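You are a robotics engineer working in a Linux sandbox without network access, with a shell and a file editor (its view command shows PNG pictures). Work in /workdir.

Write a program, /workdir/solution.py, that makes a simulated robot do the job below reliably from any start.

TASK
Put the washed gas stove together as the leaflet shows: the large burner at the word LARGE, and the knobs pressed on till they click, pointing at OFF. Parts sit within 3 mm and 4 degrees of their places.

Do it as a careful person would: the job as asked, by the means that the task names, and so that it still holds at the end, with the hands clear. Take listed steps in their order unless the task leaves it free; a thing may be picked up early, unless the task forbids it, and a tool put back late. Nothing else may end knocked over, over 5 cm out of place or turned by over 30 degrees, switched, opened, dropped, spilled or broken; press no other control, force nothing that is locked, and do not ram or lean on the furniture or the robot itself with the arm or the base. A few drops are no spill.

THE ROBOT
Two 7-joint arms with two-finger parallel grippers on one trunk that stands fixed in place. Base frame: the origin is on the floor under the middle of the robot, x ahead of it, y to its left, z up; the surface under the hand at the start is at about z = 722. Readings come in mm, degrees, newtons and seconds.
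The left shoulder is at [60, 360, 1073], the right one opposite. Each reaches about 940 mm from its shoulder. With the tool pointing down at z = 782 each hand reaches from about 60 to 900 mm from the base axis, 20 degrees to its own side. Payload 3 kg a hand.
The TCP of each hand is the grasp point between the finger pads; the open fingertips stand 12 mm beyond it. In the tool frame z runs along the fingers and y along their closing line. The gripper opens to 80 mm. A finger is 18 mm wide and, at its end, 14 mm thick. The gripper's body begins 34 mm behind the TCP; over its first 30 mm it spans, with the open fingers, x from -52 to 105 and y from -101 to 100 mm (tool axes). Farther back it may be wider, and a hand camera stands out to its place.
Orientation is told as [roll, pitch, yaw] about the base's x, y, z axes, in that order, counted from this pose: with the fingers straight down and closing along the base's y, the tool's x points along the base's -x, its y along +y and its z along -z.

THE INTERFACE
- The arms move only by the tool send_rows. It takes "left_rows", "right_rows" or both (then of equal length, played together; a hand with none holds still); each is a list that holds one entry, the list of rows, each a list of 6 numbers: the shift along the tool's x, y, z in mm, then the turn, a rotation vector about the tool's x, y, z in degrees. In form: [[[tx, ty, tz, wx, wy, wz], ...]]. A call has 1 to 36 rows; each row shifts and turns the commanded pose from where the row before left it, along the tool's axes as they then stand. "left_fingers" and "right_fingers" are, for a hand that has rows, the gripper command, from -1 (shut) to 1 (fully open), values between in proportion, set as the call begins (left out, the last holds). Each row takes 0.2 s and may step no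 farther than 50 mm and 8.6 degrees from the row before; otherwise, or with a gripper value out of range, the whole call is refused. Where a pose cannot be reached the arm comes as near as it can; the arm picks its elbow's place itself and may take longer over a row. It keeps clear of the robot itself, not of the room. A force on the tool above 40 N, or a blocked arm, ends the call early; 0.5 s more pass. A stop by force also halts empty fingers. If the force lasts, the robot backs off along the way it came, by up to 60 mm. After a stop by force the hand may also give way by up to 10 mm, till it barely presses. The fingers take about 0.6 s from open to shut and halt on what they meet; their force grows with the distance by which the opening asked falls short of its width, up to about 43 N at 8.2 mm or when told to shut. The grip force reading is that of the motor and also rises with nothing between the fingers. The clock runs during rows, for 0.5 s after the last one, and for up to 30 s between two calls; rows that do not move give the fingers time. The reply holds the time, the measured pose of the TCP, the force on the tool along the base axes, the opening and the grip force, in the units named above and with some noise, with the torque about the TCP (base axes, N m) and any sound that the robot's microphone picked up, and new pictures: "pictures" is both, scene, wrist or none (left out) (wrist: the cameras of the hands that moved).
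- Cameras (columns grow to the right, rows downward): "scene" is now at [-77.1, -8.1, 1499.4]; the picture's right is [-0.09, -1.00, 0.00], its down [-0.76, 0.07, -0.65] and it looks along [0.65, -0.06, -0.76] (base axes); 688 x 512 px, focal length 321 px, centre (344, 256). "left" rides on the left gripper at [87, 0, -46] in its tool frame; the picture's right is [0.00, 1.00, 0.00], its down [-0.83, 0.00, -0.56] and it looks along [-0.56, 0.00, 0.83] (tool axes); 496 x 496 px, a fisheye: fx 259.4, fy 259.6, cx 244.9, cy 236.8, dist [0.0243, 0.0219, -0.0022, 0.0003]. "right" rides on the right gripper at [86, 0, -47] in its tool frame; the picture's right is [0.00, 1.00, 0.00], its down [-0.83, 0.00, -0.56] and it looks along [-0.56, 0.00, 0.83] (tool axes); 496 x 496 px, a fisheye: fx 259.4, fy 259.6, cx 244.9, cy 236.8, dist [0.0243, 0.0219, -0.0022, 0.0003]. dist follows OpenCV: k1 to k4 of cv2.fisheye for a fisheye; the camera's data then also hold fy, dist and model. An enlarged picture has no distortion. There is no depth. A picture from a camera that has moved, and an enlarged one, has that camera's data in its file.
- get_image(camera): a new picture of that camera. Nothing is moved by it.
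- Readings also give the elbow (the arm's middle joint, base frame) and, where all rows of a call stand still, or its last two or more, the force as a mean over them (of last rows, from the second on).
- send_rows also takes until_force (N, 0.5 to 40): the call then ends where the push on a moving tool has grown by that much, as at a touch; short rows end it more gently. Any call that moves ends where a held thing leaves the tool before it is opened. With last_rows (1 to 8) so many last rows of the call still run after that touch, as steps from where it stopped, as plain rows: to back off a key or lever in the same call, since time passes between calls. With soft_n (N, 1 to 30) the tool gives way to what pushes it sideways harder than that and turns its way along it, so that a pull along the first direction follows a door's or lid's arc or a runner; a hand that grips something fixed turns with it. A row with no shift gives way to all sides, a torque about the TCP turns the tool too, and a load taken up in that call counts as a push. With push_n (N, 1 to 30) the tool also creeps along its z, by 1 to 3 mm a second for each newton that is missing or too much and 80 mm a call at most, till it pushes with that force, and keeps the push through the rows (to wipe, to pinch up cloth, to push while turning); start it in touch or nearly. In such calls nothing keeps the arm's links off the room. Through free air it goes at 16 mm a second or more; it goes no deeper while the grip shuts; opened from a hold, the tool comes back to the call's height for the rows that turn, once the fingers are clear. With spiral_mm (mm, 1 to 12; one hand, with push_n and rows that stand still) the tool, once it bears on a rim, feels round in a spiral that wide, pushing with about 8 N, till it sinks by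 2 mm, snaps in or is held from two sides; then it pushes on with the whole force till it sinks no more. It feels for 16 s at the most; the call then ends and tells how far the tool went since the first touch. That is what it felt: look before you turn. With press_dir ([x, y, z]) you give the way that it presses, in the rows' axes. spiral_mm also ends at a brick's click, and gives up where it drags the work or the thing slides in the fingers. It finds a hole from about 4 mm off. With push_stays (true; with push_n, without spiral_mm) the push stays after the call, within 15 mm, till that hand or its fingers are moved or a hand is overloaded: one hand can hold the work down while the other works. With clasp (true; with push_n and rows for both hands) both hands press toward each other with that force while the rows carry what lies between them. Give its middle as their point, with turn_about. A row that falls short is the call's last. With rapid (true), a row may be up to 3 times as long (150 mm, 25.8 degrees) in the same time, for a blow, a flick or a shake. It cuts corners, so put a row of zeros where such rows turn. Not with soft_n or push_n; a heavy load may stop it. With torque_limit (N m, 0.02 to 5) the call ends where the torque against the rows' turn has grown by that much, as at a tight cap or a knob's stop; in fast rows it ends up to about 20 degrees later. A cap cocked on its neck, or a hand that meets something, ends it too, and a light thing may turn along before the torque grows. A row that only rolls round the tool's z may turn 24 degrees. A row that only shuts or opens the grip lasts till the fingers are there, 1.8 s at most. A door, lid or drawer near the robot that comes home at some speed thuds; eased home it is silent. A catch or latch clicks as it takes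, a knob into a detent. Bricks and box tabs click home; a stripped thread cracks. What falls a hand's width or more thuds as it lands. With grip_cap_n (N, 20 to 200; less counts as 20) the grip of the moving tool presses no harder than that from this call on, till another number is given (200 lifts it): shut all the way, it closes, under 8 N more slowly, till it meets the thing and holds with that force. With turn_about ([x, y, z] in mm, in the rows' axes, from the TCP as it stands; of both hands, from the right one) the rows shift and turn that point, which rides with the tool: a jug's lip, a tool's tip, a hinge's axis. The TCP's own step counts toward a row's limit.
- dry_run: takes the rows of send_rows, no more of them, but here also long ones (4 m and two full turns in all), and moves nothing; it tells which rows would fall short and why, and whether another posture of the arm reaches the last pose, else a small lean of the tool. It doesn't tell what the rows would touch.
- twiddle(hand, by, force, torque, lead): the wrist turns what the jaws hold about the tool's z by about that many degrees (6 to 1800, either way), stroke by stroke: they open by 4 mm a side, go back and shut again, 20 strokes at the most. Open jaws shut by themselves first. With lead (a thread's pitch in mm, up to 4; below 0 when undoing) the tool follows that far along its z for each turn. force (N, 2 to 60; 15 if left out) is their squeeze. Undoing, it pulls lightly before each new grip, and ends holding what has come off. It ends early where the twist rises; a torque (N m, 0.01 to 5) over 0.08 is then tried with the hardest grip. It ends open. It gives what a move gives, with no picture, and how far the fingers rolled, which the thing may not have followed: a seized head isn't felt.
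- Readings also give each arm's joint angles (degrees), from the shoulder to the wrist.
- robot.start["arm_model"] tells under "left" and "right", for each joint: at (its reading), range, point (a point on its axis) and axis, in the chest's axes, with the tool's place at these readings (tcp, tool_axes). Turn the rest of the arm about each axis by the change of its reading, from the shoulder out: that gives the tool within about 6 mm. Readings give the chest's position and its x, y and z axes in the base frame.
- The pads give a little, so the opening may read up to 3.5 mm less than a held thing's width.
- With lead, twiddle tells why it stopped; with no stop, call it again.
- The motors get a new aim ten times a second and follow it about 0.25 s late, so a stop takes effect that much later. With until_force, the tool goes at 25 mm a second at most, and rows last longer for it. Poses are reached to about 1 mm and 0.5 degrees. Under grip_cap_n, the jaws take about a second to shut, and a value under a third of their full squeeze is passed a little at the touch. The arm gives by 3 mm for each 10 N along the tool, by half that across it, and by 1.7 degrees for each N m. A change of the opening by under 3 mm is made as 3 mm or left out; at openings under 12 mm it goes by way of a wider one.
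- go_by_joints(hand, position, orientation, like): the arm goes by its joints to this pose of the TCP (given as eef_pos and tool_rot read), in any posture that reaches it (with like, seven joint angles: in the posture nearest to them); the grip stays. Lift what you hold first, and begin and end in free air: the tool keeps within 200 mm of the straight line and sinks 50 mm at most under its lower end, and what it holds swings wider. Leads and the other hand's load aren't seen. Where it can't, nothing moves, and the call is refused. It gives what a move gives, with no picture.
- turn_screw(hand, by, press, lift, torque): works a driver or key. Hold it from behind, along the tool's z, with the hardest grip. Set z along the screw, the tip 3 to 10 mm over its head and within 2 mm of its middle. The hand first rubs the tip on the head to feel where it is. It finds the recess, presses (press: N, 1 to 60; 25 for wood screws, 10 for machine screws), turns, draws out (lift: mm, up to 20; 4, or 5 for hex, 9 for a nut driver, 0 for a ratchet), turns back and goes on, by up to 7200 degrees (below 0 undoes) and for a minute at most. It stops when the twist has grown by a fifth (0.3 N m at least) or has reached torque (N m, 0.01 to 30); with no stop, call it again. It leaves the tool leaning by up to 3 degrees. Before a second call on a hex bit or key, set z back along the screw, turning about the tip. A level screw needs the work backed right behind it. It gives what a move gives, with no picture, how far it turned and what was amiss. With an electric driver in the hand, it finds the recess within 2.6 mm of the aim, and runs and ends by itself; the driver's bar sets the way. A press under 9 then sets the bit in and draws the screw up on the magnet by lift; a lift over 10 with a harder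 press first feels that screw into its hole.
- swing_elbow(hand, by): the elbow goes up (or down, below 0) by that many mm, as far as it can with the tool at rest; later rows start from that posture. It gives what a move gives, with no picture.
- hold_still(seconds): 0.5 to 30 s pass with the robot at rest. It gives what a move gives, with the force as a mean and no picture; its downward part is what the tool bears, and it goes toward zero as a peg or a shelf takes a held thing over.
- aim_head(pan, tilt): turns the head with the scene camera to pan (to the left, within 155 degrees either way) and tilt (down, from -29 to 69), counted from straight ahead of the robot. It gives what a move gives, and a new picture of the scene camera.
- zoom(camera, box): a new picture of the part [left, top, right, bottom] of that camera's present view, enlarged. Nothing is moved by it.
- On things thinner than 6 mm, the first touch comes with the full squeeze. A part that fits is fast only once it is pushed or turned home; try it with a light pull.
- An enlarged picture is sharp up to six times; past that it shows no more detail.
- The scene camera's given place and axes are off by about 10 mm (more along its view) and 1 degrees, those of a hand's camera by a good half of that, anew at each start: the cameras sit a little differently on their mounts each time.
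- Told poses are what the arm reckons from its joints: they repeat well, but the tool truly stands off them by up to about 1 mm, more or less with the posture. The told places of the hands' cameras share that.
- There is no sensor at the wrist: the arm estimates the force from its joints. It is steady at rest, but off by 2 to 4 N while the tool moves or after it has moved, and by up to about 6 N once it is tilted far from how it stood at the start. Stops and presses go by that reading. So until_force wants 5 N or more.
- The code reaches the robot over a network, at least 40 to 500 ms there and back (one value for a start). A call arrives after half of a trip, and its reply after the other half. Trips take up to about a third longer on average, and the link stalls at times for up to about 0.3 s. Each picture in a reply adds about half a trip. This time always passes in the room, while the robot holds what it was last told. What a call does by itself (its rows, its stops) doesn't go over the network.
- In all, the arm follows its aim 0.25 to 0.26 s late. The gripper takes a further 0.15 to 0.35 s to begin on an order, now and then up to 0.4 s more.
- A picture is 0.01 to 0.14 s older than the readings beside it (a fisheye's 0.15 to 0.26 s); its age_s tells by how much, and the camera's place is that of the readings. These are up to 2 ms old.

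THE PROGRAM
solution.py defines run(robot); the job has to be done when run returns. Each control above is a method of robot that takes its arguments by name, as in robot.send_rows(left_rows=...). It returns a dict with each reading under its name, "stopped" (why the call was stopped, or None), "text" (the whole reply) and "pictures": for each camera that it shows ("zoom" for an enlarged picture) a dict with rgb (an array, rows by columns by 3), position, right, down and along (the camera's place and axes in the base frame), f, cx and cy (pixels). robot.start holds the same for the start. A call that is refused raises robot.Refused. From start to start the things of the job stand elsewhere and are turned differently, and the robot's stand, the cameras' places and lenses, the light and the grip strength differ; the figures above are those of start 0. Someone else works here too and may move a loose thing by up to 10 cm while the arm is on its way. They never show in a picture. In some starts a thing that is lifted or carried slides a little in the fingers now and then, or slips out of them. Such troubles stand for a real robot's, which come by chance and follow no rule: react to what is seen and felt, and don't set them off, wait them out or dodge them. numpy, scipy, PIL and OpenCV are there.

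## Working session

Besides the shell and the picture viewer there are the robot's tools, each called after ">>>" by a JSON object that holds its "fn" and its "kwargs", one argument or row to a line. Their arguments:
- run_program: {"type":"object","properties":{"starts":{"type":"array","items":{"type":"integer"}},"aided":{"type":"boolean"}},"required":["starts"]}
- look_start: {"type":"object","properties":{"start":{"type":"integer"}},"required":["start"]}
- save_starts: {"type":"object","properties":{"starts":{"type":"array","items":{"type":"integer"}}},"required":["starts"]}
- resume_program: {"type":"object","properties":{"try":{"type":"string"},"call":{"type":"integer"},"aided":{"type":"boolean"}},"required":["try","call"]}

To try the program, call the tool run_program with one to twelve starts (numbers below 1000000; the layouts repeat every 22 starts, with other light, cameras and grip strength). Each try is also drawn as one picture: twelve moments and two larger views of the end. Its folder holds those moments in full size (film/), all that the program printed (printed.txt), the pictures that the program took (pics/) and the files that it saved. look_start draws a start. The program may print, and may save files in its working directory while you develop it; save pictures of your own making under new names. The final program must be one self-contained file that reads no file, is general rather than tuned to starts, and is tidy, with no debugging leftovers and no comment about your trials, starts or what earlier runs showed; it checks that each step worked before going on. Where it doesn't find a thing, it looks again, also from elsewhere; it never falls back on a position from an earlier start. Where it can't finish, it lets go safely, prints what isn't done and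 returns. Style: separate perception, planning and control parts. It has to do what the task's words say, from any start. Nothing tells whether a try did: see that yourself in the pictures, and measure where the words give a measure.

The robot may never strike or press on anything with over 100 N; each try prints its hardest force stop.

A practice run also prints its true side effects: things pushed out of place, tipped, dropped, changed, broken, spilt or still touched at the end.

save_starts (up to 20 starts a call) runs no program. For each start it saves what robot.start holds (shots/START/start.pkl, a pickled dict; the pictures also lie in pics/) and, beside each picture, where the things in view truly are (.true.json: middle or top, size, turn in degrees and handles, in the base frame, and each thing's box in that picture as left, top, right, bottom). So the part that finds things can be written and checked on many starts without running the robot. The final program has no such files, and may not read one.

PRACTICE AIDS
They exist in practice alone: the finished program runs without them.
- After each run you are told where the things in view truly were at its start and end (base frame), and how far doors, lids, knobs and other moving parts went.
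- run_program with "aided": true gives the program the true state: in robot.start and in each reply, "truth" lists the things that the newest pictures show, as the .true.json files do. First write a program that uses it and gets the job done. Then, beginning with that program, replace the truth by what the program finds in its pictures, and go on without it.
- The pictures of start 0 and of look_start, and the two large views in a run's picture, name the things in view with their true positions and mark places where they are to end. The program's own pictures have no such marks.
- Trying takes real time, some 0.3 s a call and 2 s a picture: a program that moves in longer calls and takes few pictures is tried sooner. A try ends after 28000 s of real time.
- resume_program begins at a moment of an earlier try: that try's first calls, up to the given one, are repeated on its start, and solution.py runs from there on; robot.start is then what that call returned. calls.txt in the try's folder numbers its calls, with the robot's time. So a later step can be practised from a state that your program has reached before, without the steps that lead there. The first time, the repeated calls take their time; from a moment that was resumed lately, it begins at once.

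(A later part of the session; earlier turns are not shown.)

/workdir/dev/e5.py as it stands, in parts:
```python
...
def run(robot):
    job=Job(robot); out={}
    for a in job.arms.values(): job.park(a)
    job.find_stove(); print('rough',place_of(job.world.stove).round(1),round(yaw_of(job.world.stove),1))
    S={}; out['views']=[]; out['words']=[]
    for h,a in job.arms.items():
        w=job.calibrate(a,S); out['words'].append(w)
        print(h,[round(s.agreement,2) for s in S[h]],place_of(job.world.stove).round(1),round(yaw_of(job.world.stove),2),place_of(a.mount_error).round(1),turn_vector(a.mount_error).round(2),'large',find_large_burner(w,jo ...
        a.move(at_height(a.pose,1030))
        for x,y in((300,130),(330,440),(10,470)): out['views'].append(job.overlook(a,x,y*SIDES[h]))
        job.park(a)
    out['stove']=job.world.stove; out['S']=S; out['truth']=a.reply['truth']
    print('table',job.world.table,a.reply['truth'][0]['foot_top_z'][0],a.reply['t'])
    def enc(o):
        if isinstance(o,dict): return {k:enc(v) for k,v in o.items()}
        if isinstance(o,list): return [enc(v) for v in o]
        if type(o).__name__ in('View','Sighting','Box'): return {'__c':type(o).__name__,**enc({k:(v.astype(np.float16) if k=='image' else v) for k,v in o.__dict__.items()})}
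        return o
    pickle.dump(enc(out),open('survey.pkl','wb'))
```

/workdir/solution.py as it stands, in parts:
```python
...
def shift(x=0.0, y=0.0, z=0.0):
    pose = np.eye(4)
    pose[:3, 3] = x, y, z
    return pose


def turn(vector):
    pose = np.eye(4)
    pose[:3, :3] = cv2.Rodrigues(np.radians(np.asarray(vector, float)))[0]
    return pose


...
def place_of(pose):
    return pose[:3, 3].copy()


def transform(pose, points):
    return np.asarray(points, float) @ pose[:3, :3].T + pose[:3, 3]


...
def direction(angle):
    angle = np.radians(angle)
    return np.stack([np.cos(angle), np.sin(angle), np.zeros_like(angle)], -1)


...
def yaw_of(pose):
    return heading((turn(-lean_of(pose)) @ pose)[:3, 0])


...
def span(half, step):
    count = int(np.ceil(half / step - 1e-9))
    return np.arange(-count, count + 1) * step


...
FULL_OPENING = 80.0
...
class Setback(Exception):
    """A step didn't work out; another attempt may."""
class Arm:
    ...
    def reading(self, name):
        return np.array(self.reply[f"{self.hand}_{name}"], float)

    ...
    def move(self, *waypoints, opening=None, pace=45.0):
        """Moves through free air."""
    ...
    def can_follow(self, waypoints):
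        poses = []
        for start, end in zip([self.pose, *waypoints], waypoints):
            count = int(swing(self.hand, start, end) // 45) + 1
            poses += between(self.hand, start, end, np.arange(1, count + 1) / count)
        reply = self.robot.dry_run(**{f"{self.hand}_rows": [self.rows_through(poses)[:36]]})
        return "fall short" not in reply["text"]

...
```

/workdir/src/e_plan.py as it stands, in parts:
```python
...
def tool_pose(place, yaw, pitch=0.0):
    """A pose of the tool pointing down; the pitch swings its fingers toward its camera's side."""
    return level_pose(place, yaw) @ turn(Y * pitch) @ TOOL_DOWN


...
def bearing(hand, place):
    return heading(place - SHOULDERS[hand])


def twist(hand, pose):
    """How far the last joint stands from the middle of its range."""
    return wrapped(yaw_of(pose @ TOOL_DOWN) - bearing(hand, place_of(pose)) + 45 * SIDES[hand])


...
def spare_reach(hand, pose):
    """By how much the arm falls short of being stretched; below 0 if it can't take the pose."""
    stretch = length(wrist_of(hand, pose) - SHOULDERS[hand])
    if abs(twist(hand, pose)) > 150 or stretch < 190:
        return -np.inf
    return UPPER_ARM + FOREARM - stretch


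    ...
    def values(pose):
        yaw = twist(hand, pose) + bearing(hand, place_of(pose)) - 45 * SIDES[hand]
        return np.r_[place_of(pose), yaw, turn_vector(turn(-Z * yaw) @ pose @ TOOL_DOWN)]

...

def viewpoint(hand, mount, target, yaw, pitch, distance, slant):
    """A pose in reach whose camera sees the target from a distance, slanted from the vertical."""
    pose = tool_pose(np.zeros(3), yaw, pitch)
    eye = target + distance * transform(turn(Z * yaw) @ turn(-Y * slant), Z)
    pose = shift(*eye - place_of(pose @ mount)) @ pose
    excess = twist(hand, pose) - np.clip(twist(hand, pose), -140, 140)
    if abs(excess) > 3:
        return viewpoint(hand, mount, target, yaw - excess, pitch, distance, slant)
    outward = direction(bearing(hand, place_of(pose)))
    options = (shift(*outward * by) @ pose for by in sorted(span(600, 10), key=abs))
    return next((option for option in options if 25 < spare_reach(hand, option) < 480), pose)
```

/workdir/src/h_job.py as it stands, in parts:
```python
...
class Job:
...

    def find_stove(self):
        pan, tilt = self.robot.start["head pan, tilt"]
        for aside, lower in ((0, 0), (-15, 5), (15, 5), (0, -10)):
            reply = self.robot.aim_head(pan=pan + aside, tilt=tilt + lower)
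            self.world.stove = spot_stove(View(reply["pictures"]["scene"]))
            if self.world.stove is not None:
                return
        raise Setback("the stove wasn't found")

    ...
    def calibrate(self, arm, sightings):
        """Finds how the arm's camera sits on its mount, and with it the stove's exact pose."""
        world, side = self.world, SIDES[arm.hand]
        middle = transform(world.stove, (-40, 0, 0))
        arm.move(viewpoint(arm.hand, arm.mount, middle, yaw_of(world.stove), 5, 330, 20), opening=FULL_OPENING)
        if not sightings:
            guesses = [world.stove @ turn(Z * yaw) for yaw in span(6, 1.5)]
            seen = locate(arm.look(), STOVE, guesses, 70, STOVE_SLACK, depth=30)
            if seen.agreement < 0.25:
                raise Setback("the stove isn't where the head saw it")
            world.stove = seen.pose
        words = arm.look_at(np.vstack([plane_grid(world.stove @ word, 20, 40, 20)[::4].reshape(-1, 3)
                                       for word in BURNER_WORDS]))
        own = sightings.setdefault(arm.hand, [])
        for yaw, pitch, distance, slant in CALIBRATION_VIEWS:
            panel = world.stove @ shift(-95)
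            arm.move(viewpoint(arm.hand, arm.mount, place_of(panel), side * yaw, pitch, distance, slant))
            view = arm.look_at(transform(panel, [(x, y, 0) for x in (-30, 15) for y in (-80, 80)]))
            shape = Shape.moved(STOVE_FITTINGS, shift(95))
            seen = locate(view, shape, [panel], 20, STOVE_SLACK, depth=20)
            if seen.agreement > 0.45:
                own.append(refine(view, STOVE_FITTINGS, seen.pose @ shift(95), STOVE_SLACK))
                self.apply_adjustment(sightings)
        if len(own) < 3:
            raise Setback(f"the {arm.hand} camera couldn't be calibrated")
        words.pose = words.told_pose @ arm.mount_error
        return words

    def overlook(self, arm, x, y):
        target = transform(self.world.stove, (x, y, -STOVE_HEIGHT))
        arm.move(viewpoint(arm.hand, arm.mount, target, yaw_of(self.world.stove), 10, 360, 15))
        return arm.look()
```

```bash
cd /workdir && ls runs/012_start13 runs/012_start13/film runs/012_start13/pics; cat dev/xlib.py dev/reach.py dev/mont.py dev/t.py; ls shots | head -80 | tr '\n' ' '; ls shots/0 shots/0/pics
```

```text
runs/012_start13:
calls.txt
film
film.png
pics
printed.txt
solution.py

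runs/012_start13/film:
00_0s.png
01_6s.png
02_7s.png
03_13s.png
04_21s.png
05_27s.png
06_27s.png
07_36s.png
08_41s.png
09_49s.png
10_54s.png
11_54s.png

runs/012_start13/pics:
000_left.json
000_left.png
000_right.json
000_right.png
000_scene.json
000_scene.png
004_scene.json
004_scene.png
006_left.json
006_left.png
007_zoom.json
007_zoom.png
010_zoom.json
010_zoom.png
012_zoom.json
012_zoom.png
015_zoom.json
015_zoom.png
017_zoom.json
017_zoom.png
020_zoom.json
020_zoom.png
024_left.json
024_left.png
026_left.json
026_left.png
029_left.json
029_left.png
033_zoom.json
033_zoom.png
035_zoom.json
035_zoom.png
import numpy as np, pickle, json, cv2
from scipy.spatial.transform import Rotation as Rot
R0=np.diag([-1.,1,-1])
def rot(rpy): return Rot.from_euler('xyz',rpy,degrees=True).as_matrix()@R0
def rpy(R): return Rot.from_matrix(R@R0.T).as_euler('xyz',degrees=True)
def Rz(a): return Rot.from_euler('z',a,degrees=True).as_matrix()
def Ry(a): return Rot.from_euler('y',a,degrees=True).as_matrix()
def Rx(a): return Rot.from_euler('x',a,degrees=True).as_matrix()
def mkrows(p,R,p1,R1,v=45,w=8):
    rv=Rot.from_matrix(R.T@R1).as_rotvec(degrees=True)
    n=int(max(1,np.ceil(np.linalg.norm(p1-p)/v),np.ceil(np.linalg.norm(rv)/w)))
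    out=[]
    for i in range(n):
        out.append([*map(float,R.T@(p1-p)/n),*map(float,rv/n)])
        R=R@Rot.from_rotvec(rv/n,degrees=True).as_matrix()
    return out
def project(c,P):
    P=np.asarray(P,float); A=np.array([c['right'],c['down'],c['along']]); q=(P-c['position'])@A.T
    if 'dist' in c:
        r=np.hypot(q[...,0],q[...,1]); th=np.arctan2(r,q[...,2]); k=c['dist']
        d=th*(1+k[0]*th**2+k[1]*th**4+k[2]*th**6+k[3]*th**8)/np.maximum(r,1e-9)
        return np.stack([c['cx']+c['f']*d*q[...,0],c['cy']+c['fy']*d*q[...,1]],-1)
    return np.stack([c['cx']+c['f']*q[...,0]/q[...,2],c['cy']+c['f']*q[...,1]/q[...,2]],-1)
CP=np.array([86.,0,-46.5]); CA=np.array([[0,1,0],[-.8264,0,-.5631],[-.5631,0,.8264]])
class X:
    def __init__(s,robot):
        s.r=robot; s.last=robot.start; s.log=[]; s.fish=robot.start['pictures'].get('left') if 'pictures' in robot.start else None
    def pose(s,h): return np.array(s.last[h+'_eef_pos'],float),rot(s.last[h+'_tool_rot'])
    def go(s,h,p=None,R=None,v=45,w=8,still=1,f=None,**k):
        p0,R00=s.pose(h); p=p0 if p is None else np.array(p,float); R=R00 if R is None else R
        rows=mkrows(p0,R00,p,R,v,w)+[[0.]*6]*still
        if f is not None: k[h+'_fingers']=f
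        while rows:
            s.last=s.r.send_rows(**{h+'_rows':[rows[:36]]},**k); rows=rows[36:]
            if s.last['stopped']: print('STOP',s.last['stopped']); break
        q,Q=s.pose(h)
        print(h,'t',s.last['t'],'at',q,'err',(q-p).round(1),Rot.from_matrix(Q@R.T).as_rotvec(degrees=True).round(2),'F',s.last[h+'_wrist_force'],'T',s.last[h+'_wrist_torque'],'o',s.last[h+'_opening'],s.last[h+'_gripper_force'])
        std=('t:','left_','right_','chest','head','left joints','right joints')
        for l in s.last['text'].split('\n'):
            if not l.startswith(std): print('   >>',l)
        return s.last
    def cam(s,h):
        p,R=s.pose(h); A=CA@R.T
        return dict(position=p+R@CP,right=A[0],down=A[1],along=A[2],f=259.4,fy=259.6,cx=244.9,cy=236.8,dist=[0.0243,0.0219,-0.0022,0.0003])
    def zoom(s,h,P,rad,tag=''):
        c=s.cam(h) if h!='scene' else s.scene
        u=project(c,P); d=np.linalg.norm(np.array(P)-c['position']); w=c['f']*rad/d
        W,H=(496,496) if h!='scene' else (688,512)
        box=[int(max(0,u[0]-w)),int(max(0,u[1]-w)),int(min(W,u[0]+w)),int(min(H,u[1]+w))]
        r=s.r.zoom(camera=h,box=box); z=r['pictures']['zoom']
        s.log.append(dict(tag=tag,hand=h,box=box,pic=z,pose={k:s.pose(k) for k in('left','right')},truth=r.get('truth')))
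        return z
    def image(s,h,tag=''):
        r=s.r.get_image(camera=h); z=r['pictures'][h]
        if h=='scene': s.scene=z
        s.log.append(dict(tag=tag,hand=h,pic=z,pose={k:s.pose(k) for k in('left','right')},truth=r.get('truth')))
        return z
    def save(s): pickle.dump(s.log,open('log.pkl','wb'))
import json,pickle,numpy as np,os
for s in sorted(map(int,os.listdir('shots')),key=lambda s:(s%22,s)):
    th={}
    for c in ['scene','left','right']:
        d=json.load(open(f'shots/{s}/pics/000_{c}.true.json'))
        for t in d['things']: th[(t['name'],tuple(t['centre']))]=t
    out=[]
    for t in th.values():
        c=np.array(t['centre'])
        if t['name']=='large burner cap': ref=c
        rl=np.hypot(c[0]-60,c[1]-360); rr=np.hypot(c[0]-60,c[1]+360)
        if min(rl,rr)>830: out.append((min(rl,rr),f"{t['name'].replace('burner ','').replace('flame ','').replace('small ','s').replace('large ','L').replace('pan support','sup').replace('drip ','')}{min(rl,rr):.0f}"))
    print(s%22,s,ref.astype(int),' '.join(o[1] for o in sorted(out,reverse=True)))
import sys,cv2,numpy as np
def mont(files,out,cols=3,scale=1.0,labels=True):
    ims=[cv2.imread(f) if isinstance(f,str) else f for f in files]
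    ims=[cv2.resize(i,None,fx=scale,fy=scale,interpolation=cv2.INTER_AREA if scale<1 else cv2.INTER_CUBIC) for i in ims]
    h=max(i.shape[0] for i in ims); w=max(i.shape[1] for i in ims)
    rows=(len(ims)+cols-1)//cols
    M=np.zeros((rows*h,cols*w,3),np.uint8)
    for k,i in enumerate(ims):
        r,c=divmod(k,cols); M[r*h:r*h+i.shape[0],c*w:c*w+i.shape[1]]=i
        if labels and isinstance(files[k],str): cv2.putText(M,files[k][-28:],(c*w+3,r*h+14),0,0.45,(0,255,255),1)
    cv2.imwrite(out,M)
if __name__=='__main__':
    mont(sys.argv[4:],sys.argv[1],int(sys.argv[2]),float(sys.argv[3]))
from meas import *
S=level_pose([437.228,-42.016,794.],2.26)@shift(80.4,-.25,0)
st=pickle.load(open('/workdir/shots/0/start.pkl','rb'))
a,b=V(L2[32]),V(L2[67])
def plane(p): return S@shift(p[0],90,-72)@turn(Z*p[1])@turn(Y*(p[2]-90))
G=np.stack([*np.meshgrid(np.arange(10,130,1.5),np.arange(-150,100,1.5)),np.zeros((167,80))],-1)
def cost(p):
    P=transform(plane(p),G); A,B=[v.sample(v.project(P)) for v in(a,b)]
    A,B=[(i[...,0]-i[...,1])/(i[...,0]+i[...,1]+20) for i in(A,B)]
    return -np.corrcoef(A.ravel(),B.ravel())[0,1]
r=sorted((cost(p),p) for p in itertools.product(range(340,362,2),(-1,-.5,0,.5,1),range(6,40,2))); print(r[:3]); p=r[0][1]
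import json
c=json.load(open('/workdir/runs/004_start0/pics/004_scene.json')); c['rgb']=cv2.imread('/workdir/runs/004_start0/pics/004_scene.png')[...,::-1]
ims=[orth(View(st['pictures']['left'],ME['left']),plane(p)@shift(150),240,1,50),orth(View(c),plane(p)@shift(150),288,1.2,50)]
for s in (4,9,14,15):
    d=pickle.load(open(f'/workdir/shots/{s}/start.pkl','rb')); z=json.load(open(f'/workdir/shots/{s}/pics/000_scene.true.json'))['things'][0]['foot_top_z'][0]
    ims.append(orth(View(d['pictures']['scene']),shift(800,50,z),480,2,100))
mont(ims,'m0.png',3,1)
0 1 10 102 103 11 12 13 14 15 16 17 18 19 2 20 21 22 23 24 25 26 27 28 29 3 30 31 32 33 34 35 36 37 38 39 4 40 41 42 43 44 45 46 47 48 49 5 50 51 52 53 54 55 56 57 58 59 6 60 61 67 7 8 80 81 9 shots/0:
pics
start.pkl

shots/0/pics:
000_left.json
000_left.png
000_left.true.json
000_right.json
000_right.png
000_right.true.json
000_scene.json
000_scene.png
000_scene.true.json
```

View /workdir/runs/012_start13/film.png

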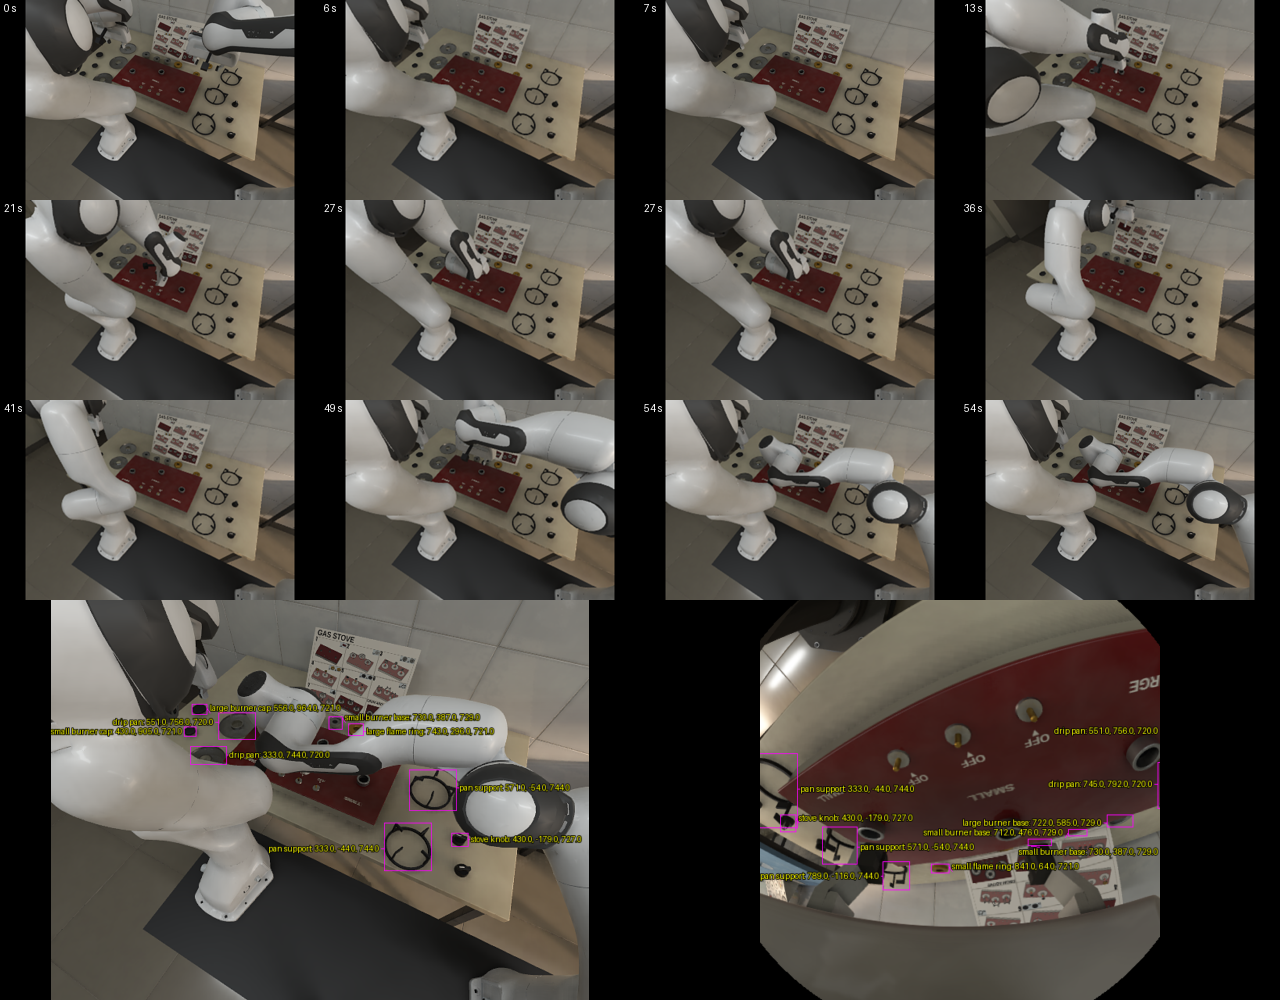

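```bash
cd /workdir && python -c "
import pickle,pprint
s=pickle.load(open('shots/13/start.pkl','rb'))
pprint.pprint(s['arm_model'],width=160,compact=True)
print({k:v for k,v in s.items() if k not in('arm_model','pictures','text')})
"; cat dev/meas.py; cat shots/0/pics/000_scene.true.json | head -c 1500
```

```text
{'left': {'at': [-29.86, -29.23, 0.02, 149.78, 0.03, 59.47, -29.81],
          'axis': [[0.0, 0.0, -1.0], [-0.4979, 0.8672, 0.0], [0.4235, 0.2431, -0.8727], [-0.4976, 0.8674, 0.0002], [-0.7469, -0.4286, 0.5083],
                   [-0.4978, 0.8673, -0.0002], [0.0002, 0.0003, 1.0]],
          'point': [[60.0, 360.0, 0.0], [60.0, 360.0, 0.0], [-73.8, 283.2, 275.8], [-11.4, 319.0, 316.1], [311.9, 504.4, 191.9], [311.9, 504.4, 191.9],
                    [388.2, 548.2, 84.9]],
          'range': [[-164.0, 164.0], [-99.0, 99.0], [-164.0, 164.0], [6.0, 174.0], [-164.0, 164.0], [-33.0, 179.0], [-209.0, 119.0]],
          'slides': [False, False, False, False, False, False, False],
          'tcp': [388.1, 548.2, -15.1],
          'tool_axes': [[-1.0, -0.0008, 0.0002], [-0.0008, 1.0, -0.0003], [-0.0002, -0.0003, -1.0]]},
 'right': {'at': [45.97, -0.96, 4.81, 117.11, 0.12, 63.83, 50.73],
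           'axis': [[0.0, 0.0, 1.0], [-0.7189, 0.6951, 0.0], [-0.0116, -0.012, 0.9999], [-0.7746, 0.6324, -0.0014], [0.5681, 0.6949, -0.4408],
                    [-0.774, 0.6331, 0.0005], [-0.0002, 0.0005, -1.0]],
           'point': [[60.0, -360.0, 0.0], [60.0, -360.0, 0.0], [56.3, -363.8, 316.0], [108.5, -299.9, 317.3], [349.6, -4.8, 222.1], [349.6, -4.8, 222.1],
                     [405.3, 63.4, 115.1]],
           'range': [[-164.0, 164.0], [-99.0, 99.0], [-164.0, 164.0], [6.0, 174.0], [-164.0, 164.0], [-33.0, 179.0], [-209.0, 119.0]],
           'slides': [False, False, False, False, False, False, False],
           'tcp': [405.2, 63.4, 15.1],
           'tool_axes': [[-1.0, 0.0001, 0.0002], [0.0001, 1.0, 0.0005], [-0.0002, 0.0005, -1.0]]}}
{'stopped': None, 't': 0.0, 'left_eef_pos': [388.3, 548.0, 1057.8], 'left_tool_rot': [0.0, 0.0, 0.0], 'left_wrist_force': [0.0, 0.0, 0.0], 'left_wrist_torque': [0.0, 0.0, 0.0], 'left_opening': 79.9, 'left_gripper_force': 0.0, 'left_joint angles': [-29.9, -29.2, 0.0, 149.8, 0.0, 59.5, -29.8], 'left_elbow': [-11.1, 318.9, 1389.0], 'right_eef_pos': [405.3, 63.2, 1088.0], 'right_tool_rot': [0.0, 0.0, 0.0], 'right_wrist_force': [0.0, 0.0, 0.0], 'right_wrist_torque': [0.0, 0.0, 0.0], 'right_opening': 79.9, 'right_gripper_force': 0.0, 'right_joint angles': [46.0, -1.0, 4.8, 117.1, 0.1, 63.8, 50.7], 'right_elbow': [108.1, -299.9, 1390.1], 'chest position': [0.1, 0.1, 1073.0], 'chest axes': [[1.0, -0.0004, 0.0], [0.0004, 1.0, 0.0], [0.0, 0.0, 1.0]], 'head pan, tilt': [26.7, 56.7]}
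exec(open('/workdir/src/a_geometry.py').read()+open('/workdir/src/c_view.py').read())
import pickle
from mont import mont
np.set_printoptions(suppress=True,precision=2,linewidth=150)
D=pickle.load(open('/workdir/dev/cal0.pkl','rb'))
ME={h:shift(*d[:3])@turn(-d[3:6]) for h,d in D.items()}
L1=pickle.load(open('/workdir/runs/008_start0/log.pkl','rb'));L2=pickle.load(open('/workdir/runs/009_start0/log.pkl','rb'));L3=pickle.load(open('/workdir/runs/010_start0/log.pkl','rb'))
def V(e): return View(e['pic'],ME[e['hand']])
def orth(v,pose,half,res,step):
    a=-span(half,res); P=np.stack([*np.meshgrid(a,a,indexing='ij'),np.zeros((len(a),)*2)],-1)
    im=v.sample(v.project(transform(pose,P)))[...,::-1]; im=(255*(im/255.)**.75).astype(np.uint8).copy()
    for s in span(half,step):
        k=int(round((a[0]-s)/res)); cv2.putText(im,f'{s:g}',(k-8,10),0,.33,(0,255,0)); cv2.putText(im,f'{s:g}',(0,k+4),0,.33,(0,255,255))
        for t in span(half,step): cv2.circle(im,(k,int(round((a[0]-t)/res))),1,(0,255,0),-1)
    return im
def overlay(v,shape,pose,cover=()):
    im=(255*(v.image[...,::-1]/255.)**.75).astype(np.uint8).copy()
    p,t=visible_edges(v,shape,pose,cover)
    for u in v.project(transform(pose,p)): cv2.circle(im,(int(round(u[0]*16)),int(round(u[1]*16))),10,(0,255,0),-1,cv2.LINE_AA,4)
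    return im
def multifit(make,p0,views,names,sig=None,reaches=(14,10,7,5,3,2,2),show=True):
    """make(params)->(shape,pose); edge counts must not depend on params"""
    p=np.array(p0,float); p0=p.copy(); sig=np.full(len(p),5.) if sig is None else np.array(sig,float)
    for reach in reaches:
        sh,pose=make(p); pl=sh.moved(pose); obs=[]
        for v in views:
            keep=v.sees(pl.points,pl.solids)
            if sh.black:
                aside=0.7*unit(np.cross(pl.points-v.eye,pl.tangents)); keep&=np.isinf(first_hit(pl.solids,v.eye,pl.points+aside))|np.isinf(first_hit(pl.solids,v.eye,pl.points-aside))
            idx=np.nonzero(keep)[0]
            if len(idx)<3: continue
            px,n=drawn(v,pose,sh.points[idx],sh.tangents[idx]); o,f=nearest_edges(v,px,n,reach)
            obs.append((v,idx[f],(px+o[:,None]*n)[f],n[f]))
        def res(q):
            s,ps=make(q); P=transform(ps,s.points)
            return np.concatenate([((v.project(P[i])-px)*n).sum(1) for v,i,px,n in obs]+[(q-p0)/sig])
        r=least_squares(res,p,loss='cauchy',f_scale=reach*.25); p=r.x
    print(' '.join(f'{n}={x:.2f}' for n,x in zip(names.split(),p)),'| med',np.median(np.abs(r.fun)).round(2))
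    return p,[overlay(v,*make(p)) for v in views]
def cN(r,z,n): return circle(r,z,2*np.pi*r/(n+.5))
import copy
def shiftfit(make,p0,views,names,sig):
    """each view first gets its own level shift"""
    p=np.array(p0,float); views=[copy.copy(v) for v in views]; tot=np.zeros((len(views),3))
    for it in range(3):
        sh,pose=make(p)
        for k,v in enumerate(views):
            q=pose
            if it==0:
                a=span(4,.25); off=np.array([[i,j,0] for i in a for j in a]); q=sweep(v,sh,[pose],off,.25,[])[0][1]
            q=refine(v,sh,q,[5,5,0,0,0,0]).pose; d=place_of(q)-place_of(pose); tot[k]+=d
            v.pose=shift(*-d)@v.pose
        p,ims=multifit(make,p,views,names if it==2 else "",sig,reaches=(4,3,2))
    # triangulate the origin
    o=place_of(make(p)[1]); A=0;b=0
    for v,d in zip(views,tot):
        r=unit(o-v.eye); M=np.eye(3)-np.outer(r,r); A=A+M; b=b+M@(o+d)
    print('   origin',np.linalg.solve(A,b),'in stove',transform(inverse(level_pose([437.228,-42.016,794.3],2.26)),np.linalg.solve(A,b)))
    return p,ims
{"time_s": 0.0, "things": [{"name": "drip pan", "centre": [380.0, 336.0, 729.0], "size": [151.0, 151.0, 14.0], "yaw": -90.0, "tilt": 0, "foot_top_z": [722.0, 736.0], "box": [181, 291, 238, 341]}, {"name": "large burner base", "centre": [799.0, 230.0, 738.0], "size": [68.0, 68.0, 33.0], "yaw": -93.0, "tilt": 0, "foot_top_z": [722.0, 755.0], "box": [248, 197, 268, 213]}, {"name": "large flame ring", "centre": [763.0, -74.0, 730.0], "size": [67.0, 67.0, 17.0], "yaw": 156.0, "tilt": 0, "foot_top_z": [722.0, 739.0], "box": [335, 201, 354, 214]}, {"name": "large burner cap", "centre": [529.0, 562.0, 730.0], "size": [60.0, 60.0, 16.0], "yaw": 88.0, "tilt": 0, "foot_top_z": [722.0, 738.0], "box": [131, 269, 153, 287]}, {"name": "pan support",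 "centre": [400.0, -453.0, 753.0], "size": [138.0, 138.0, 62.0], "yaw": -147.0, "tilt": 0, "foot_top_z": [722.0, 784.0], "box": [460, 253, 518, 305]}, {"name": "drip pan", "centre": [591.0, 419.0, 729.0], "size": [151.0, 151.0, 14.0], "yaw": -179.0, "tilt": 0, "foot_top_z": [722.0, 736.0], "box": [169, 240, 219, 279]}, {"name": "small burner base", "centre": [793.0, 132.0, 738.0], "size": [54.0, 54.0, 33.0], "yaw": -97.0, "tilt": 0, "foot_top_z": [722.0, 755.0], "box": [278, 198, 294, 212]}, {"name": "small flame ring", "centre": [824.0, -206.0, 730.0], "size": [53.0, 53.0, 17.0], "yaw": -114.0, "tilt": 0, "foot_top_z": [722.0, 739.0], "box": [371, 189, 386, 200]}, {"name": "small burner cap", "centre": [436.0, 478.0, 730.0], "size": [46.0, 46.0,
```

```bash
cd /workdir && python dev/reach.py
```

```text
0 0 [529 562 730] sring872
0 22 [529 562 728] sring872
0 44 [529 562 735] sring872
1 1 [471 360 735] sup922 sring864 Lring842
1 23 [414 401 730] sup856
1 45 [414 401 721] sup856
1 67 [397 499 727] 
2 2 [367 820 721] sring873 sup830
2 24 [367 820 723] sring873 sup830
2 46 [367 820 720] sring873 sup830
3 3 [622 464 736] pan845
3 25 [678 508 721] pan898 Lbase850 sbase838
3 47 [622 464 737] pan845
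4 4 [578 597 723] pan878 sbase843
4 26 [578 597 723] pan878 sbase843
4 48 [578 597 733] pan878 sbase843
5 5 [587 551 720] sup846
5 27 [587 551 733] sup846
5 49 [587 551 729] sup846
6 6 [381 609 726] pan870
6 28 [381 609 737] pan870
6 50 [381 609 737] pan870
7 7 [526 743 719] sup874 pan845
7 29 [526 743 728] sup874 pan845
7 51 [526 743 723] sup874 pan845
8 8 [275 452 737] 
8 30 [276 452 732] 
8 52 [275 452 736] 
9 9 [390 541 724] sup858 sring832
9 31 [390 541 725] sup858 sring832
9 53 [390 541 723] sup858 sring832
10 10 [391 720 729] 
10 32 [391 720 734] 
10 54 [391 720 727] 
11 11 [521 657 719] 
11 33 [489 812 721] 
11 55 [489 812 728] 
12 12 [328 524 737] sring864
12 34 [328 524 719] sring864
12 56 [328 524 722] sring864
13 13 [556 964 721] sring835
13 35 [606 614 736] sring834
13 57 [606 614 731] sring834
14 14 [566 570 737] pan916 sbase903 sbase892 Lbase870
14 36 [566 570 736] pan916 sbase903 sbase892 Lbase870
14 58 [508 530 726] pan858 sbase852
14 80 [566 570 723] pan916 sbase903 sbase892 Lbase870
14 102 [508 530 734] pan858 sbase852
15 15 [600 505 728] sbase957 pan922 sbase887 Lring839
15 37 [600 505 722] sbase957 pan923 sbase887 Lring838
15 59 [600 505 737] sbase957 pan922 sbase887 Lring839
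15 81 [600 505 735] sbase957 pan923 sbase887 Lring838
15 103 [600 505 736] sbase957 pan923 sbase887 Lring838
16 16 [326 641 720] sup855
16 38 [326 641 721] sup855
16 60 [326 641 737] sup855
17 17 [546 438 725] sup892
17 39 [545 439 729] sup892
17 61 [546 438 721] sup892
18 18 [321 550 729] 
18 40 [321 550 735] 
19 19 [417 416 735] pan843
19 41 [417 416 728] pan843
20 20 [645 710 725] sup845
20 42 [645 710 729] sup845
21 21 [691 652 728] sup875
21 43 [691 652 728] sup875
```

```bash
cd /workdir && python - <<'EOF'
import re
p='src/e_plan.py'; s=open(p).read()
i=s.index('def viewpoint(')
s=s[:i]+'''def viewpoints(hand, mount, target, yaw, pitch, distance, slant):
    """Poses whose camera sees the target from a distance, slanted from the vertical.

    Each asks less of the wrist than the one before.
    """
    wanted = twist(hand, tool_pose(target, yaw))
    for limit, share in ((140, 1.0), (115, 0.5), (80, 0.0)):
        allowed = yaw + np.clip(wanted, -limit, limit) - wanted
        pose = tool_pose(np.zeros(3), allowed, pitch * share)
        eye = target + distance * transform(turn(Z * allowed) @ turn(-Y * slant), Z)
        pose = shift(*eye - place_of(pose @ mount)) @ pose
        outward = direction(bearing(hand, place_of(pose)))
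        options = (shift(*outward * by) @ pose for by in sorted(span(600, 10), key=abs))
        yield next((option for option in options if 25 < spare_reach(hand, option) < 460), pose)


'''
s=s.replace("stretch < 190","stretch < 225")
open(p,'w').write(s)
p='src/h_job.py'; s=open(p).read()
s=s.replace('''    def find_stove(self):''','''    def face(self, arm, target, *aspect):
        for pose in viewpoints(arm.hand, arm.mount, target, *aspect):
            if arm.can_follow([pose]):
                return arm.move(pose, opening=FULL_OPENING)
        raise Setback(f"the {arm.hand} arm can't reach a place to look from")

    def find_stove(self):''')
s=s.replace("arm.move(viewpoint(arm.hand, arm.mount, middle, yaw_of(world.stove), 5, 330, 20), opening=FULL_OPENING)","self.face(arm, middle, yaw_of(world.stove), 5, 330, 20)")
s=s.replace("arm.move(viewpoint(arm.hand, arm.mount, place_of(panel), side * yaw, pitch, distance, slant))","self.face(arm, place_of(panel), side * yaw, pitch, distance, slant)")
s=s.replace("arm.move(viewpoint(arm.hand, arm.mount, target, yaw_of(self.world.stove), 10, 360, 15))","self.face(arm, target, yaw_of(self.world.stove), 10, 360, 15)")
open(p,'w').write(s)
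p='dev/e5.py'; s=open(p).read()
s=s.replace("[round(s.agreement,2) for s in S[h]]","[float(round(s.agreement,2)) for s in S[h]]").replace(",a.reading('elbow'))",")").replace("; print('rough',place_of(job.world.stove).round(1),round(yaw_of(job.world.stove),1))","")
open(p,'w').write(s)
EOF
cat src/*.py dev/e5.py > solution.py
python - <<'EOF'
import json,numpy as np,os
for s in range(22):
    th={}
    for c in ['scene','left','right']:
        for t in json.load(open(f'/workdir/shots/{s}/pics/000_{c}.true.json'))['things']: th[(t['name'],tuple(t['centre']))]=t
    d=sorted((int(min(np.hypot(t['centre'][0]-60,abs(t['centre'][1])-360),999)),t['name']) for t in th.values())
    print(s,len(th),d[:2])
EOF
```

```text
0 16 [(320, 'drip pan'), (352, 'pan support')]
1 16 [(411, 'large burner cap'), (417, 'drip pan')]
2 16 [(345, 'drip pan'), (424, 'stove knob')]
3 16 [(309, 'pan support'), (359, 'stove knob')]
4 16 [(281, 'pan support'), (330, 'stove knob')]
5 16 [(328, 'drip pan'), (335, 'pan support')]
6 16 [(356, 'pan support'), (370, 'stove knob')]
7 16 [(385, 'drip pan'), (405, 'pan support')]
8 16 [(233, 'large burner cap'), (280, 'drip pan')]
9 16 [(287, 'small burner cap'), (371, 'drip pan')]
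10 16 [(276, 'stove knob'), (319, 'pan support')]
11 16 [(318, 'pan support'), (341, 'stove knob')]
12 16 [(277, 'drip pan'), (308, 'small burner cap')]
13 16 [(411, 'stove knob'), (417, 'pan support')]
14 16 [(363, 'pan support'), (427, 'stove knob')]
15 16 [(392, 'pan support'), (449, 'drip pan')]
16 16 [(269, 'drip pan'), (382, 'stove knob')]
17 16 [(219, 'small burner cap'), (338, 'drip pan')]
18 16 [(294, 'drip pan'), (317, 'pan support')]
19 16 [(309, 'pan support'), (339, 'stove knob')]
20 16 [(323, 'small burner cap'), (327, 'drip pan')]
21 16 [(355, 'drip pan'), (396, 'pan support')]
```

>>> {"fn": "run_program", "kwargs": {
  "starts": [13,14,15,8,1,2],
  "aided": true
}}

```text
start 13: the program ran to its end; ended at 85 s after 63 calls; force stops 0; side effects: none; picture: runs/013_start13/film.png
truly, at the start (base frame, mm): drip pan middle [333.0, 744.0, 720.0], turned 26.0 degrees; large burner base middle [722.0, 585.0, 729.0], turned -92.0 degrees; large flame ring middle [743.0, 296.0, 721.0], turned -90.0 degrees; large burner cap middle [556.0, 964.0, 721.0], turned -152.0 degrees; pan support middle [333.0, -44.0, 744.0], turned 107.0 degrees; drip pan middle [551.0, 756.0, 720.0], turned -85.0 degrees; small burner base middle [712.0, 476.0, 729.0], turned 179.0 degrees; small flame ring middle [704.0, 127.0, 721.0], turned 159.0 degrees; small burner cap middle [316.0, 928.0, 721.0], turned 148.0 degrees; pan support middle [571.0, -54.0, 744.0], turned 49.0 degrees; drip pan middle [745.0, 792.0, 720.0], turned 176.0 degrees; small burner base middle [730.0, 387.0, 729.0], turned 79.0 degrees; small flame ring middle [841.0, 64.0, 721.0], turned -12.0 degrees; small burner cap middle [430.0, 905.0, 721.0], turned -81.0 degrees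; pan support middle [789.0, -116.0, 744.0], turned 27.0 degrees; stove knob middle [430.0, -179.0, 727.0], turned 4.0 degrees
truly, at the end (base frame, mm): drip pan middle [333.0, 744.0, 720.0], turned 26.0 degrees; large burner base middle [722.0, 585.0, 729.0], turned -92.0 degrees; large flame ring middle [743.0, 296.0, 721.0], turned -90.0 degrees; large burner cap middle [556.0, 964.0, 721.0], turned -152.0 degrees; pan support middle [333.0, -44.0, 744.0], turned 107.0 degrees; drip pan middle [551.0, 756.0, 720.0], turned -85.0 degrees; small burner base middle [712.0, 476.0, 729.0], turned 179.0 degrees; small flame ring middle [704.0, 127.0, 721.0], turned 159.0 degrees; small burner cap middle [316.0, 928.0, 721.0], turned 148.0 degrees; pan support middle [571.0, -54.0, 744.0], turned 49.0 degrees; drip pan middle [745.0, 792.0, 720.0], turned 176.0 degrees; small burner base middle [730.0, 387.0, 729.0], turned 79.0 degrees; small flame ring middle [841.0, 64.0, 721.0], turned -12.0 degrees; small burner cap middle [430.0, 905.0, 721.0], turned -81.0 degrees; pan support middle [789.0, -116.0, 744.0], turned 27.0 degrees; stove knob middle [430.0, -179.0, 727.0], turned 4.0 degrees
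left [0.98, 0.91, 0.99, 0.95, 0.95] [478.4 351.2 784.9] 0.03 [ 0.6 -1.7  8.1] [0.23 0.33 0.16] large 0
right [0.98, 0.89, 1.0, 0.96, 0.98] [478.1 351.1 784.5] -0.08 [  2.8   3.4 -12.5] [-0.05  0.03 -0.11] large 0
table 712.5408677428125 713.0 84.6

start 14: the program ran to its end; ended at 91 s after 62 calls; force stops 0; side effects: none; picture: runs/013_start14/film.png
truly, at the start (base frame, mm): drip pan middle [562.0, 361.0, 736.0], turned -89.0 degrees; large burner base middle [897.0, 123.0, 746.0], turned -100.0 degrees; large flame ring middle [830.0, -131.0, 738.0], turned -76.0 degrees; large burner cap middle [566.0, 570.0, 737.0], turned 122.0 degrees; pan support middle [422.0, -387.0, 760.0], turned -94.0 degrees; drip pan middle [769.0, 322.0, 736.0], turned -101.0 degrees; small burner base middle [954.0, 236.0, 746.0], turned 63.0 degrees; small flame ring middle [830.0, -259.0, 738.0], turned -99.0 degrees; small burner cap middle [700.0, 503.0, 737.0], turned 90.0 degrees; pan support middle [580.0, -440.0, 760.0], turned -98.0 degrees; drip pan middle [976.0, 381.0, 736.0], turned 90.0 degrees; small burner base middle [877.0, 1.0, 746.0], turned 176.0 degrees; small flame ring middle [714.0, -406.0, 738.0], turned -87.0 degrees; small burner cap middle [862.0, 479.0, 737.0], turned 79.0 degrees; pan support middle [809.0, -585.0, 760.0], turned 161.0 degrees; stove knob middle [388.0, -634.0, 744.0], turned -171.0 degrees
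truly, at the end (base frame, mm): drip pan middle [562.0, 361.0, 736.0], turned -89.0 degrees; large burner base middle [897.0, 123.0, 746.0], turned -100.0 degrees; large flame ring middle [830.0, -131.0, 738.0], turned -76.0 degrees; large burner cap middle [566.0, 570.0, 737.0], turned 122.0 degrees; pan support middle [422.0, -387.0, 760.0], turned -94.0 degrees; drip pan middle [769.0, 322.0, 736.0], turned -101.0 degrees; small burner base middle [954.0, 236.0, 746.0], turned 63.0 degrees; small flame ring middle [830.0, -259.0, 738.0], turned -99.0 degrees; small burner cap middle [700.0, 503.0, 737.0], turned 90.0 degrees; pan support middle [580.0, -440.0, 760.0], turned -98.0 degrees; drip pan middle [976.0, 381.0, 736.0], turned 90.0 degrees; small burner base middle [877.0, 1.0, 746.0], turned 176.0 degrees; small flame ring middle [714.0, -406.0, 738.0], turned -87.0 degrees; small burner cap middle [862.0, 479.0, 737.0], turned 79.0 degrees; pan support middle [809.0, -585.0, 760.0], turned 161.0 degrees; stove knob middle [388.0, -634.0, 744.0], turned -171.0 degrees
left [0.99, 0.97, 1.0, 0.95, 0.99] [599.4 -38.5 802.1] -10.08 [1.7 0.6 0.3] [-0.37 -0.62  0.18] large 0
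right [0.98, 0.82, 0.98, 0.92, 0.96] [599.1 -39.  801.8] -10.37 [-1.3 -0.1  1.9] [-0.12 -0.57 -0.09] large 0
table 729.8310144939527 729.0 91.2

start 15: the program ran to its end; ended at 96 s after 62 calls; force stops 0; side effects: none; picture: runs/013_start15/film.png
truly, at the start (base frame, mm): drip pan middle [509.0, 337.0, 727.0], turned 170.0 degrees; large burner base middle [854.0, 166.0, 736.0], turned 15.0 degrees; large flame ring middle [891.0, -474.0, 728.0], turned -152.0 degrees; large burner cap middle [600.0, 505.0, 728.0], turned -48.0 degrees; pan support middle [427.0, -499.0, 751.0], turned -112.0 degrees; drip pan middle [684.0, 268.0, 727.0], turned -90.0 degrees; small burner base middle [889.0, 45.0, 736.0], turned 160.0 degrees; small flame ring middle [858.0, -221.0, 728.0], turned -90.0 degrees; small burner cap middle [717.0, 509.0, 728.0], turned -153.0 degrees; pan support middle [614.0, -551.0, 751.0], turned -104.0 degrees; drip pan middle [982.0, 342.0, 727.0], turned 42.0 degrees; small burner base middle [984.0, 110.0, 736.0], turned -76.0 degrees; small flame ring middle [804.0, -316.0, 728.0], turned 101.0 degrees; small burner cap middle [749.0, 401.0, 728.0], turned -109.0 degrees; pan support middle [814.0, -662.0, 751.0], turned -167.0 degrees; stove knob middle [415.0, -694.0, 734.0], turned 126.0 degrees
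truly, at the end (base frame, mm): drip pan middle [509.0, 337.0, 727.0], turned 170.0 degrees; large burner base middle [854.0, 166.0, 736.0], turned 15.0 degrees; large flame ring middle [891.0, -474.0, 728.0], turned -152.0 degrees; large burner cap middle [600.0, 505.0, 728.0], turned -48.0 degrees; pan support middle [427.0, -499.0, 751.0], turned -112.0 degrees; drip pan middle [684.0, 268.0, 727.0], turned -90.0 degrees; small burner base middle [889.0, 45.0, 736.0], turned 160.0 degrees; small flame ring middle [858.0, -221.0, 728.0], turned -90.0 degrees; small burner cap middle [717.0, 509.0, 728.0], turned -153.0 degrees; pan support middle [614.0, -551.0, 751.0], turned -104.0 degrees; drip pan middle [982.0, 342.0, 727.0], turned 42.0 degrees; small burner base middle [984.0, 110.0, 736.0], turned -76.0 degrees; small flame ring middle [804.0, -316.0, 728.0], turned 101.0 degrees; small burner cap middle [749.0, 401.0, 728.0], turned -109.0 degrees; pan support middle [814.0, -662.0, 751.0], turned -167.0 degrees; stove knob middle [415.0, -694.0, 734.0], turned 126.0 degrees
left [0.98, 0.92, 0.99, 0.97, 0.98] [ 591.5 -109.   791.6] -4.64 [-1.9  3.  -4.3] [ 0.01  0.11 -0.3 ] large 0
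right [0.97, 0.87, 0.98, 0.95, 0.96] [ 591.8 -108.5  791.4] -4.78 [-0.9  6.8  3.5] [0.44 0.19 0.24] large 0
table 719.41872161576 720.0 95.6

start 8: the program ran to its end; ended at 85 s after 62 calls; force stops 0; side effects: none; picture: runs/013_start8/film.png
truly, at the start (base frame, mm): drip pan middle [333.0, 297.0, 735.0], turned -90.0 degrees; large burner base middle [716.0, 189.0, 745.0], turned -90.0 degrees; large flame ring middle [711.0, -173.0, 737.0], turned -67.0 degrees; large burner cap middle [275.0, 452.0, 737.0], turned -39.0 degrees; pan support middle [370.0, -453.0, 759.0], turned -89.0 degrees; drip pan middle [518.0, 306.0, 735.0], turned -86.0 degrees; small burner base middle [715.0, 53.0, 745.0], turned -63.0 degrees; small flame ring middle [717.0, -269.0, 737.0], turned 166.0 degrees; small burner cap middle [460.0, 449.0, 737.0], turned -121.0 degrees; pan support middle [577.0, -466.0, 759.0], turned -85.0 degrees; drip pan middle [826.0, 336.0, 735.0], turned 16.0 degrees; small burner base middle [718.0, -69.0, 745.0], turned 22.0 degrees; small flame ring middle [725.0, -382.0, 737.0], turned 86.0 degrees; small burner cap middle [644.0, 357.0, 737.0], turned -159.0 degrees; pan support middle [803.0, -544.0, 759.0], turned 40.0 degrees; stove knob middle [375.0, -656.0, 743.0], turned 54.0 degrees
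truly, at the end (base frame, mm): drip pan middle [333.0, 297.0, 735.0], turned -90.0 degrees; large burner base middle [716.0, 189.0, 745.0], turned -90.0 degrees; large flame ring middle [711.0, -173.0, 737.0], turned -67.0 degrees; large burner cap middle [275.0, 452.0, 737.0], turned -39.0 degrees; pan support middle [370.0, -453.0, 759.0], turned -89.0 degrees; drip pan middle [518.0, 306.0, 735.0], turned -86.0 degrees; small burner base middle [715.0, 53.0, 745.0], turned -63.0 degrees; small flame ring middle [717.0, -269.0, 737.0], turned 166.0 degrees; small burner cap middle [460.0, 449.0, 737.0], turned -121.0 degrees; pan support middle [577.0, -466.0, 759.0], turned -85.0 degrees; drip pan middle [826.0, 336.0, 735.0], turned 16.0 degrees; small burner base middle [718.0, -69.0, 745.0], turned 22.0 degrees; small flame ring middle [725.0, -382.0, 737.0], turned 86.0 degrees; small burner cap middle [644.0, 357.0, 737.0], turned -159.0 degrees; pan support middle [803.0, -544.0, 759.0], turned 40.0 degrees; stove knob middle [375.0, -656.0, 743.0], turned 54.0 degrees
left [0.99, 0.91, 0.98, 0.96, 0.99] [468.4 -71.  800.7] 2.29 [-6.6 -8.8  3.7] [0.06 0.01 0.07] large 0
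right [1.0, 0.91, 0.99, 0.95, 0.98] [468.5 -71.1 800.7] 2.27 [5.7 3.  9.4] [ 0.1   0.19 -0.76] large 0
table 728.664853616274 728.0 85.1

start 1: the program ran to its end; ended at 102 s after 62 calls; force stops 0; side effects: none; picture: runs/013_start1/film.png
truly, at the start (base frame, mm): drip pan middle [440.0, 188.0, 734.0], turned -80.0 degrees; large burner base middle [823.0, 145.0, 743.0], turned 104.0 degrees; large flame ring middle [880.0, -170.0, 735.0], turned -75.0 degrees; large burner cap middle [471.0, 360.0, 735.0], turned 169.0 degrees; pan support middle [558.0, -567.0, 758.0], turned -95.0 degrees; drip pan middle [641.0, 227.0, 734.0], turned -75.0 degrees; small burner base middle [807.0, 30.0, 743.0], turned -52.0 degrees; small flame ring middle [871.0, -274.0, 735.0], turned 60.0 degrees; small burner cap middle [538.0, 464.0, 735.0], turned -98.0 degrees; pan support middle [746.0, -535.0, 758.0], turned -76.0 degrees; drip pan middle [865.0, 338.0, 734.0], turned -160.0 degrees; small burner base middle [824.0, -64.0, 743.0], turned -90.0 degrees; small flame ring middle [924.0, -353.0, 735.0], turned -92.0 degrees; small burner cap middle [643.0, 378.0, 735.0], turned -140.0 degrees; pan support middle [952.0, -593.0, 758.0], turned -161.0 degrees; stove knob middle [524.0, -731.0, 741.0], turned -83.0 degrees
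truly, at the end (base frame, mm): drip pan middle [440.0, 188.0, 734.0], turned -80.0 degrees; large burner base middle [823.0, 145.0, 743.0], turned 104.0 degrees; large flame ring middle [880.0, -170.0, 735.0], turned -75.0 degrees; large burner cap middle [471.0, 360.0, 735.0], turned 169.0 degrees; pan support middle [558.0, -567.0, 758.0], turned -95.0 degrees; drip pan middle [641.0, 227.0, 734.0], turned -75.0 degrees; small burner base middle [807.0, 30.0, 743.0], turned -52.0 degrees; small flame ring middle [871.0, -274.0, 735.0], turned 60.0 degrees; small burner cap middle [538.0, 464.0, 735.0], turned -98.0 degrees; pan support middle [746.0, -535.0, 758.0], turned -76.0 degrees; drip pan middle [865.0, 338.0, 734.0], turned -160.0 degrees; small burner base middle [824.0, -64.0, 743.0], turned -90.0 degrees; small flame ring middle [924.0, -353.0, 735.0], turned -92.0 degrees; small burner cap middle [643.0, 378.0, 735.0], turned -140.0 degrees; pan support middle [952.0, -593.0, 758.0], turned -161.0 degrees; stove knob middle [524.0, -731.0, 741.0], turned -83.0 degrees
left [0.92, 0.69, 0.98, 0.9, 0.98] [ 609.  -170.4  798.6] 9.82 [ 0.8  0.  -8.7] [ 0.57  0.27 -0.32] large 0
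right [0.98, 0.86, 1.0, 0.93, 0.98] [ 609.  -170.   798.3] 9.89 [ 6.5  3.7 -7.3] [-0.74  0.16  0.37] large 0
table 726.3383291528382 727.0 102.0

start 2: the program ran to its end; ended at 105 s after 62 calls; force stops 0; side effects: none; picture: runs/013_start2/film.png
truly, at the start (base frame, mm): drip pan middle [267.0, 636.0, 719.0], turned -94.0 degrees; large burner base middle [663.0, 546.0, 729.0], turned 73.0 degrees; large flame ring middle [721.0, 248.0, 721.0], turned -89.0 degrees; large burner cap middle [367.0, 820.0, 721.0], turned -72.0 degrees; pan support middle [446.0, -175.0, 743.0], turned -81.0 degrees; drip pan middle [466.0, 627.0, 719.0], turned -77.0 degrees; small burner base middle [674.0, 440.0, 729.0], turned -84.0 degrees; small flame ring middle [749.0, 88.0, 721.0], turned -168.0 degrees; small burner cap middle [610.0, 864.0, 721.0], turned 8.0 degrees; pan support middle [632.0, -131.0, 743.0], turned -76.0 degrees; drip pan middle [688.0, 730.0, 719.0], turned 1.0 degrees; small burner base middle [702.0, 355.0, 729.0], turned -22.0 degrees; small flame ring middle [885.0, 76.0, 721.0], turned 96.0 degrees; small burner cap middle [481.0, 877.0, 721.0], turned 132.0 degrees; pan support middle [869.0, -173.0, 743.0], turned 91.0 degrees; stove knob middle [481.0, -305.0, 727.0], turned 73.0 degrees
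truly, at the end (base frame, mm): drip pan middle [267.0, 636.0, 719.0], turned -94.0 degrees; large burner base middle [663.0, 546.0, 729.0], turned 73.0 degrees; large flame ring middle [721.0, 248.0, 721.0], turned -89.0 degrees; large burner cap middle [367.0, 820.0, 721.0], turned -72.0 degrees; pan support middle [446.0, -175.0, 743.0], turned -81.0 degrees; drip pan middle [466.0, 627.0, 719.0], turned -77.0 degrees; small burner base middle [674.0, 440.0, 729.0], turned -84.0 degrees; small flame ring middle [749.0, 88.0, 721.0], turned -168.0 degrees; small burner cap middle [610.0, 864.0, 721.0], turned 8.0 degrees; pan support middle [632.0, -131.0, 743.0], turned -76.0 degrees; drip pan middle [688.0, 730.0, 719.0], turned 1.0 degrees; small burner base middle [702.0, 355.0, 729.0], turned -22.0 degrees; small flame ring middle [885.0, 76.0, 721.0], turned 96.0 degrees; small burner cap middle [481.0, 877.0, 721.0], turned 132.0 degrees; pan support middle [869.0, -173.0, 743.0], turned 91.0 degrees; stove knob middle [481.0, -305.0, 727.0], turned 73.0 degrees
left [0.96, 0.94, 0.98, 0.94, 0.96] [467.4 244.  784.3] 13.42 [-1.3 -3.   4.2] [-0.03 -0.01  0.25] large 0
right [0.95, 0.75, 0.99, 0.98, 0.97] [467.6 243.8 784.5] 13.39 [3.7 1.7 6.1] [-0.04  0.59 -0.29] large 0
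table 712.4776057691839 712.0 104.9
```

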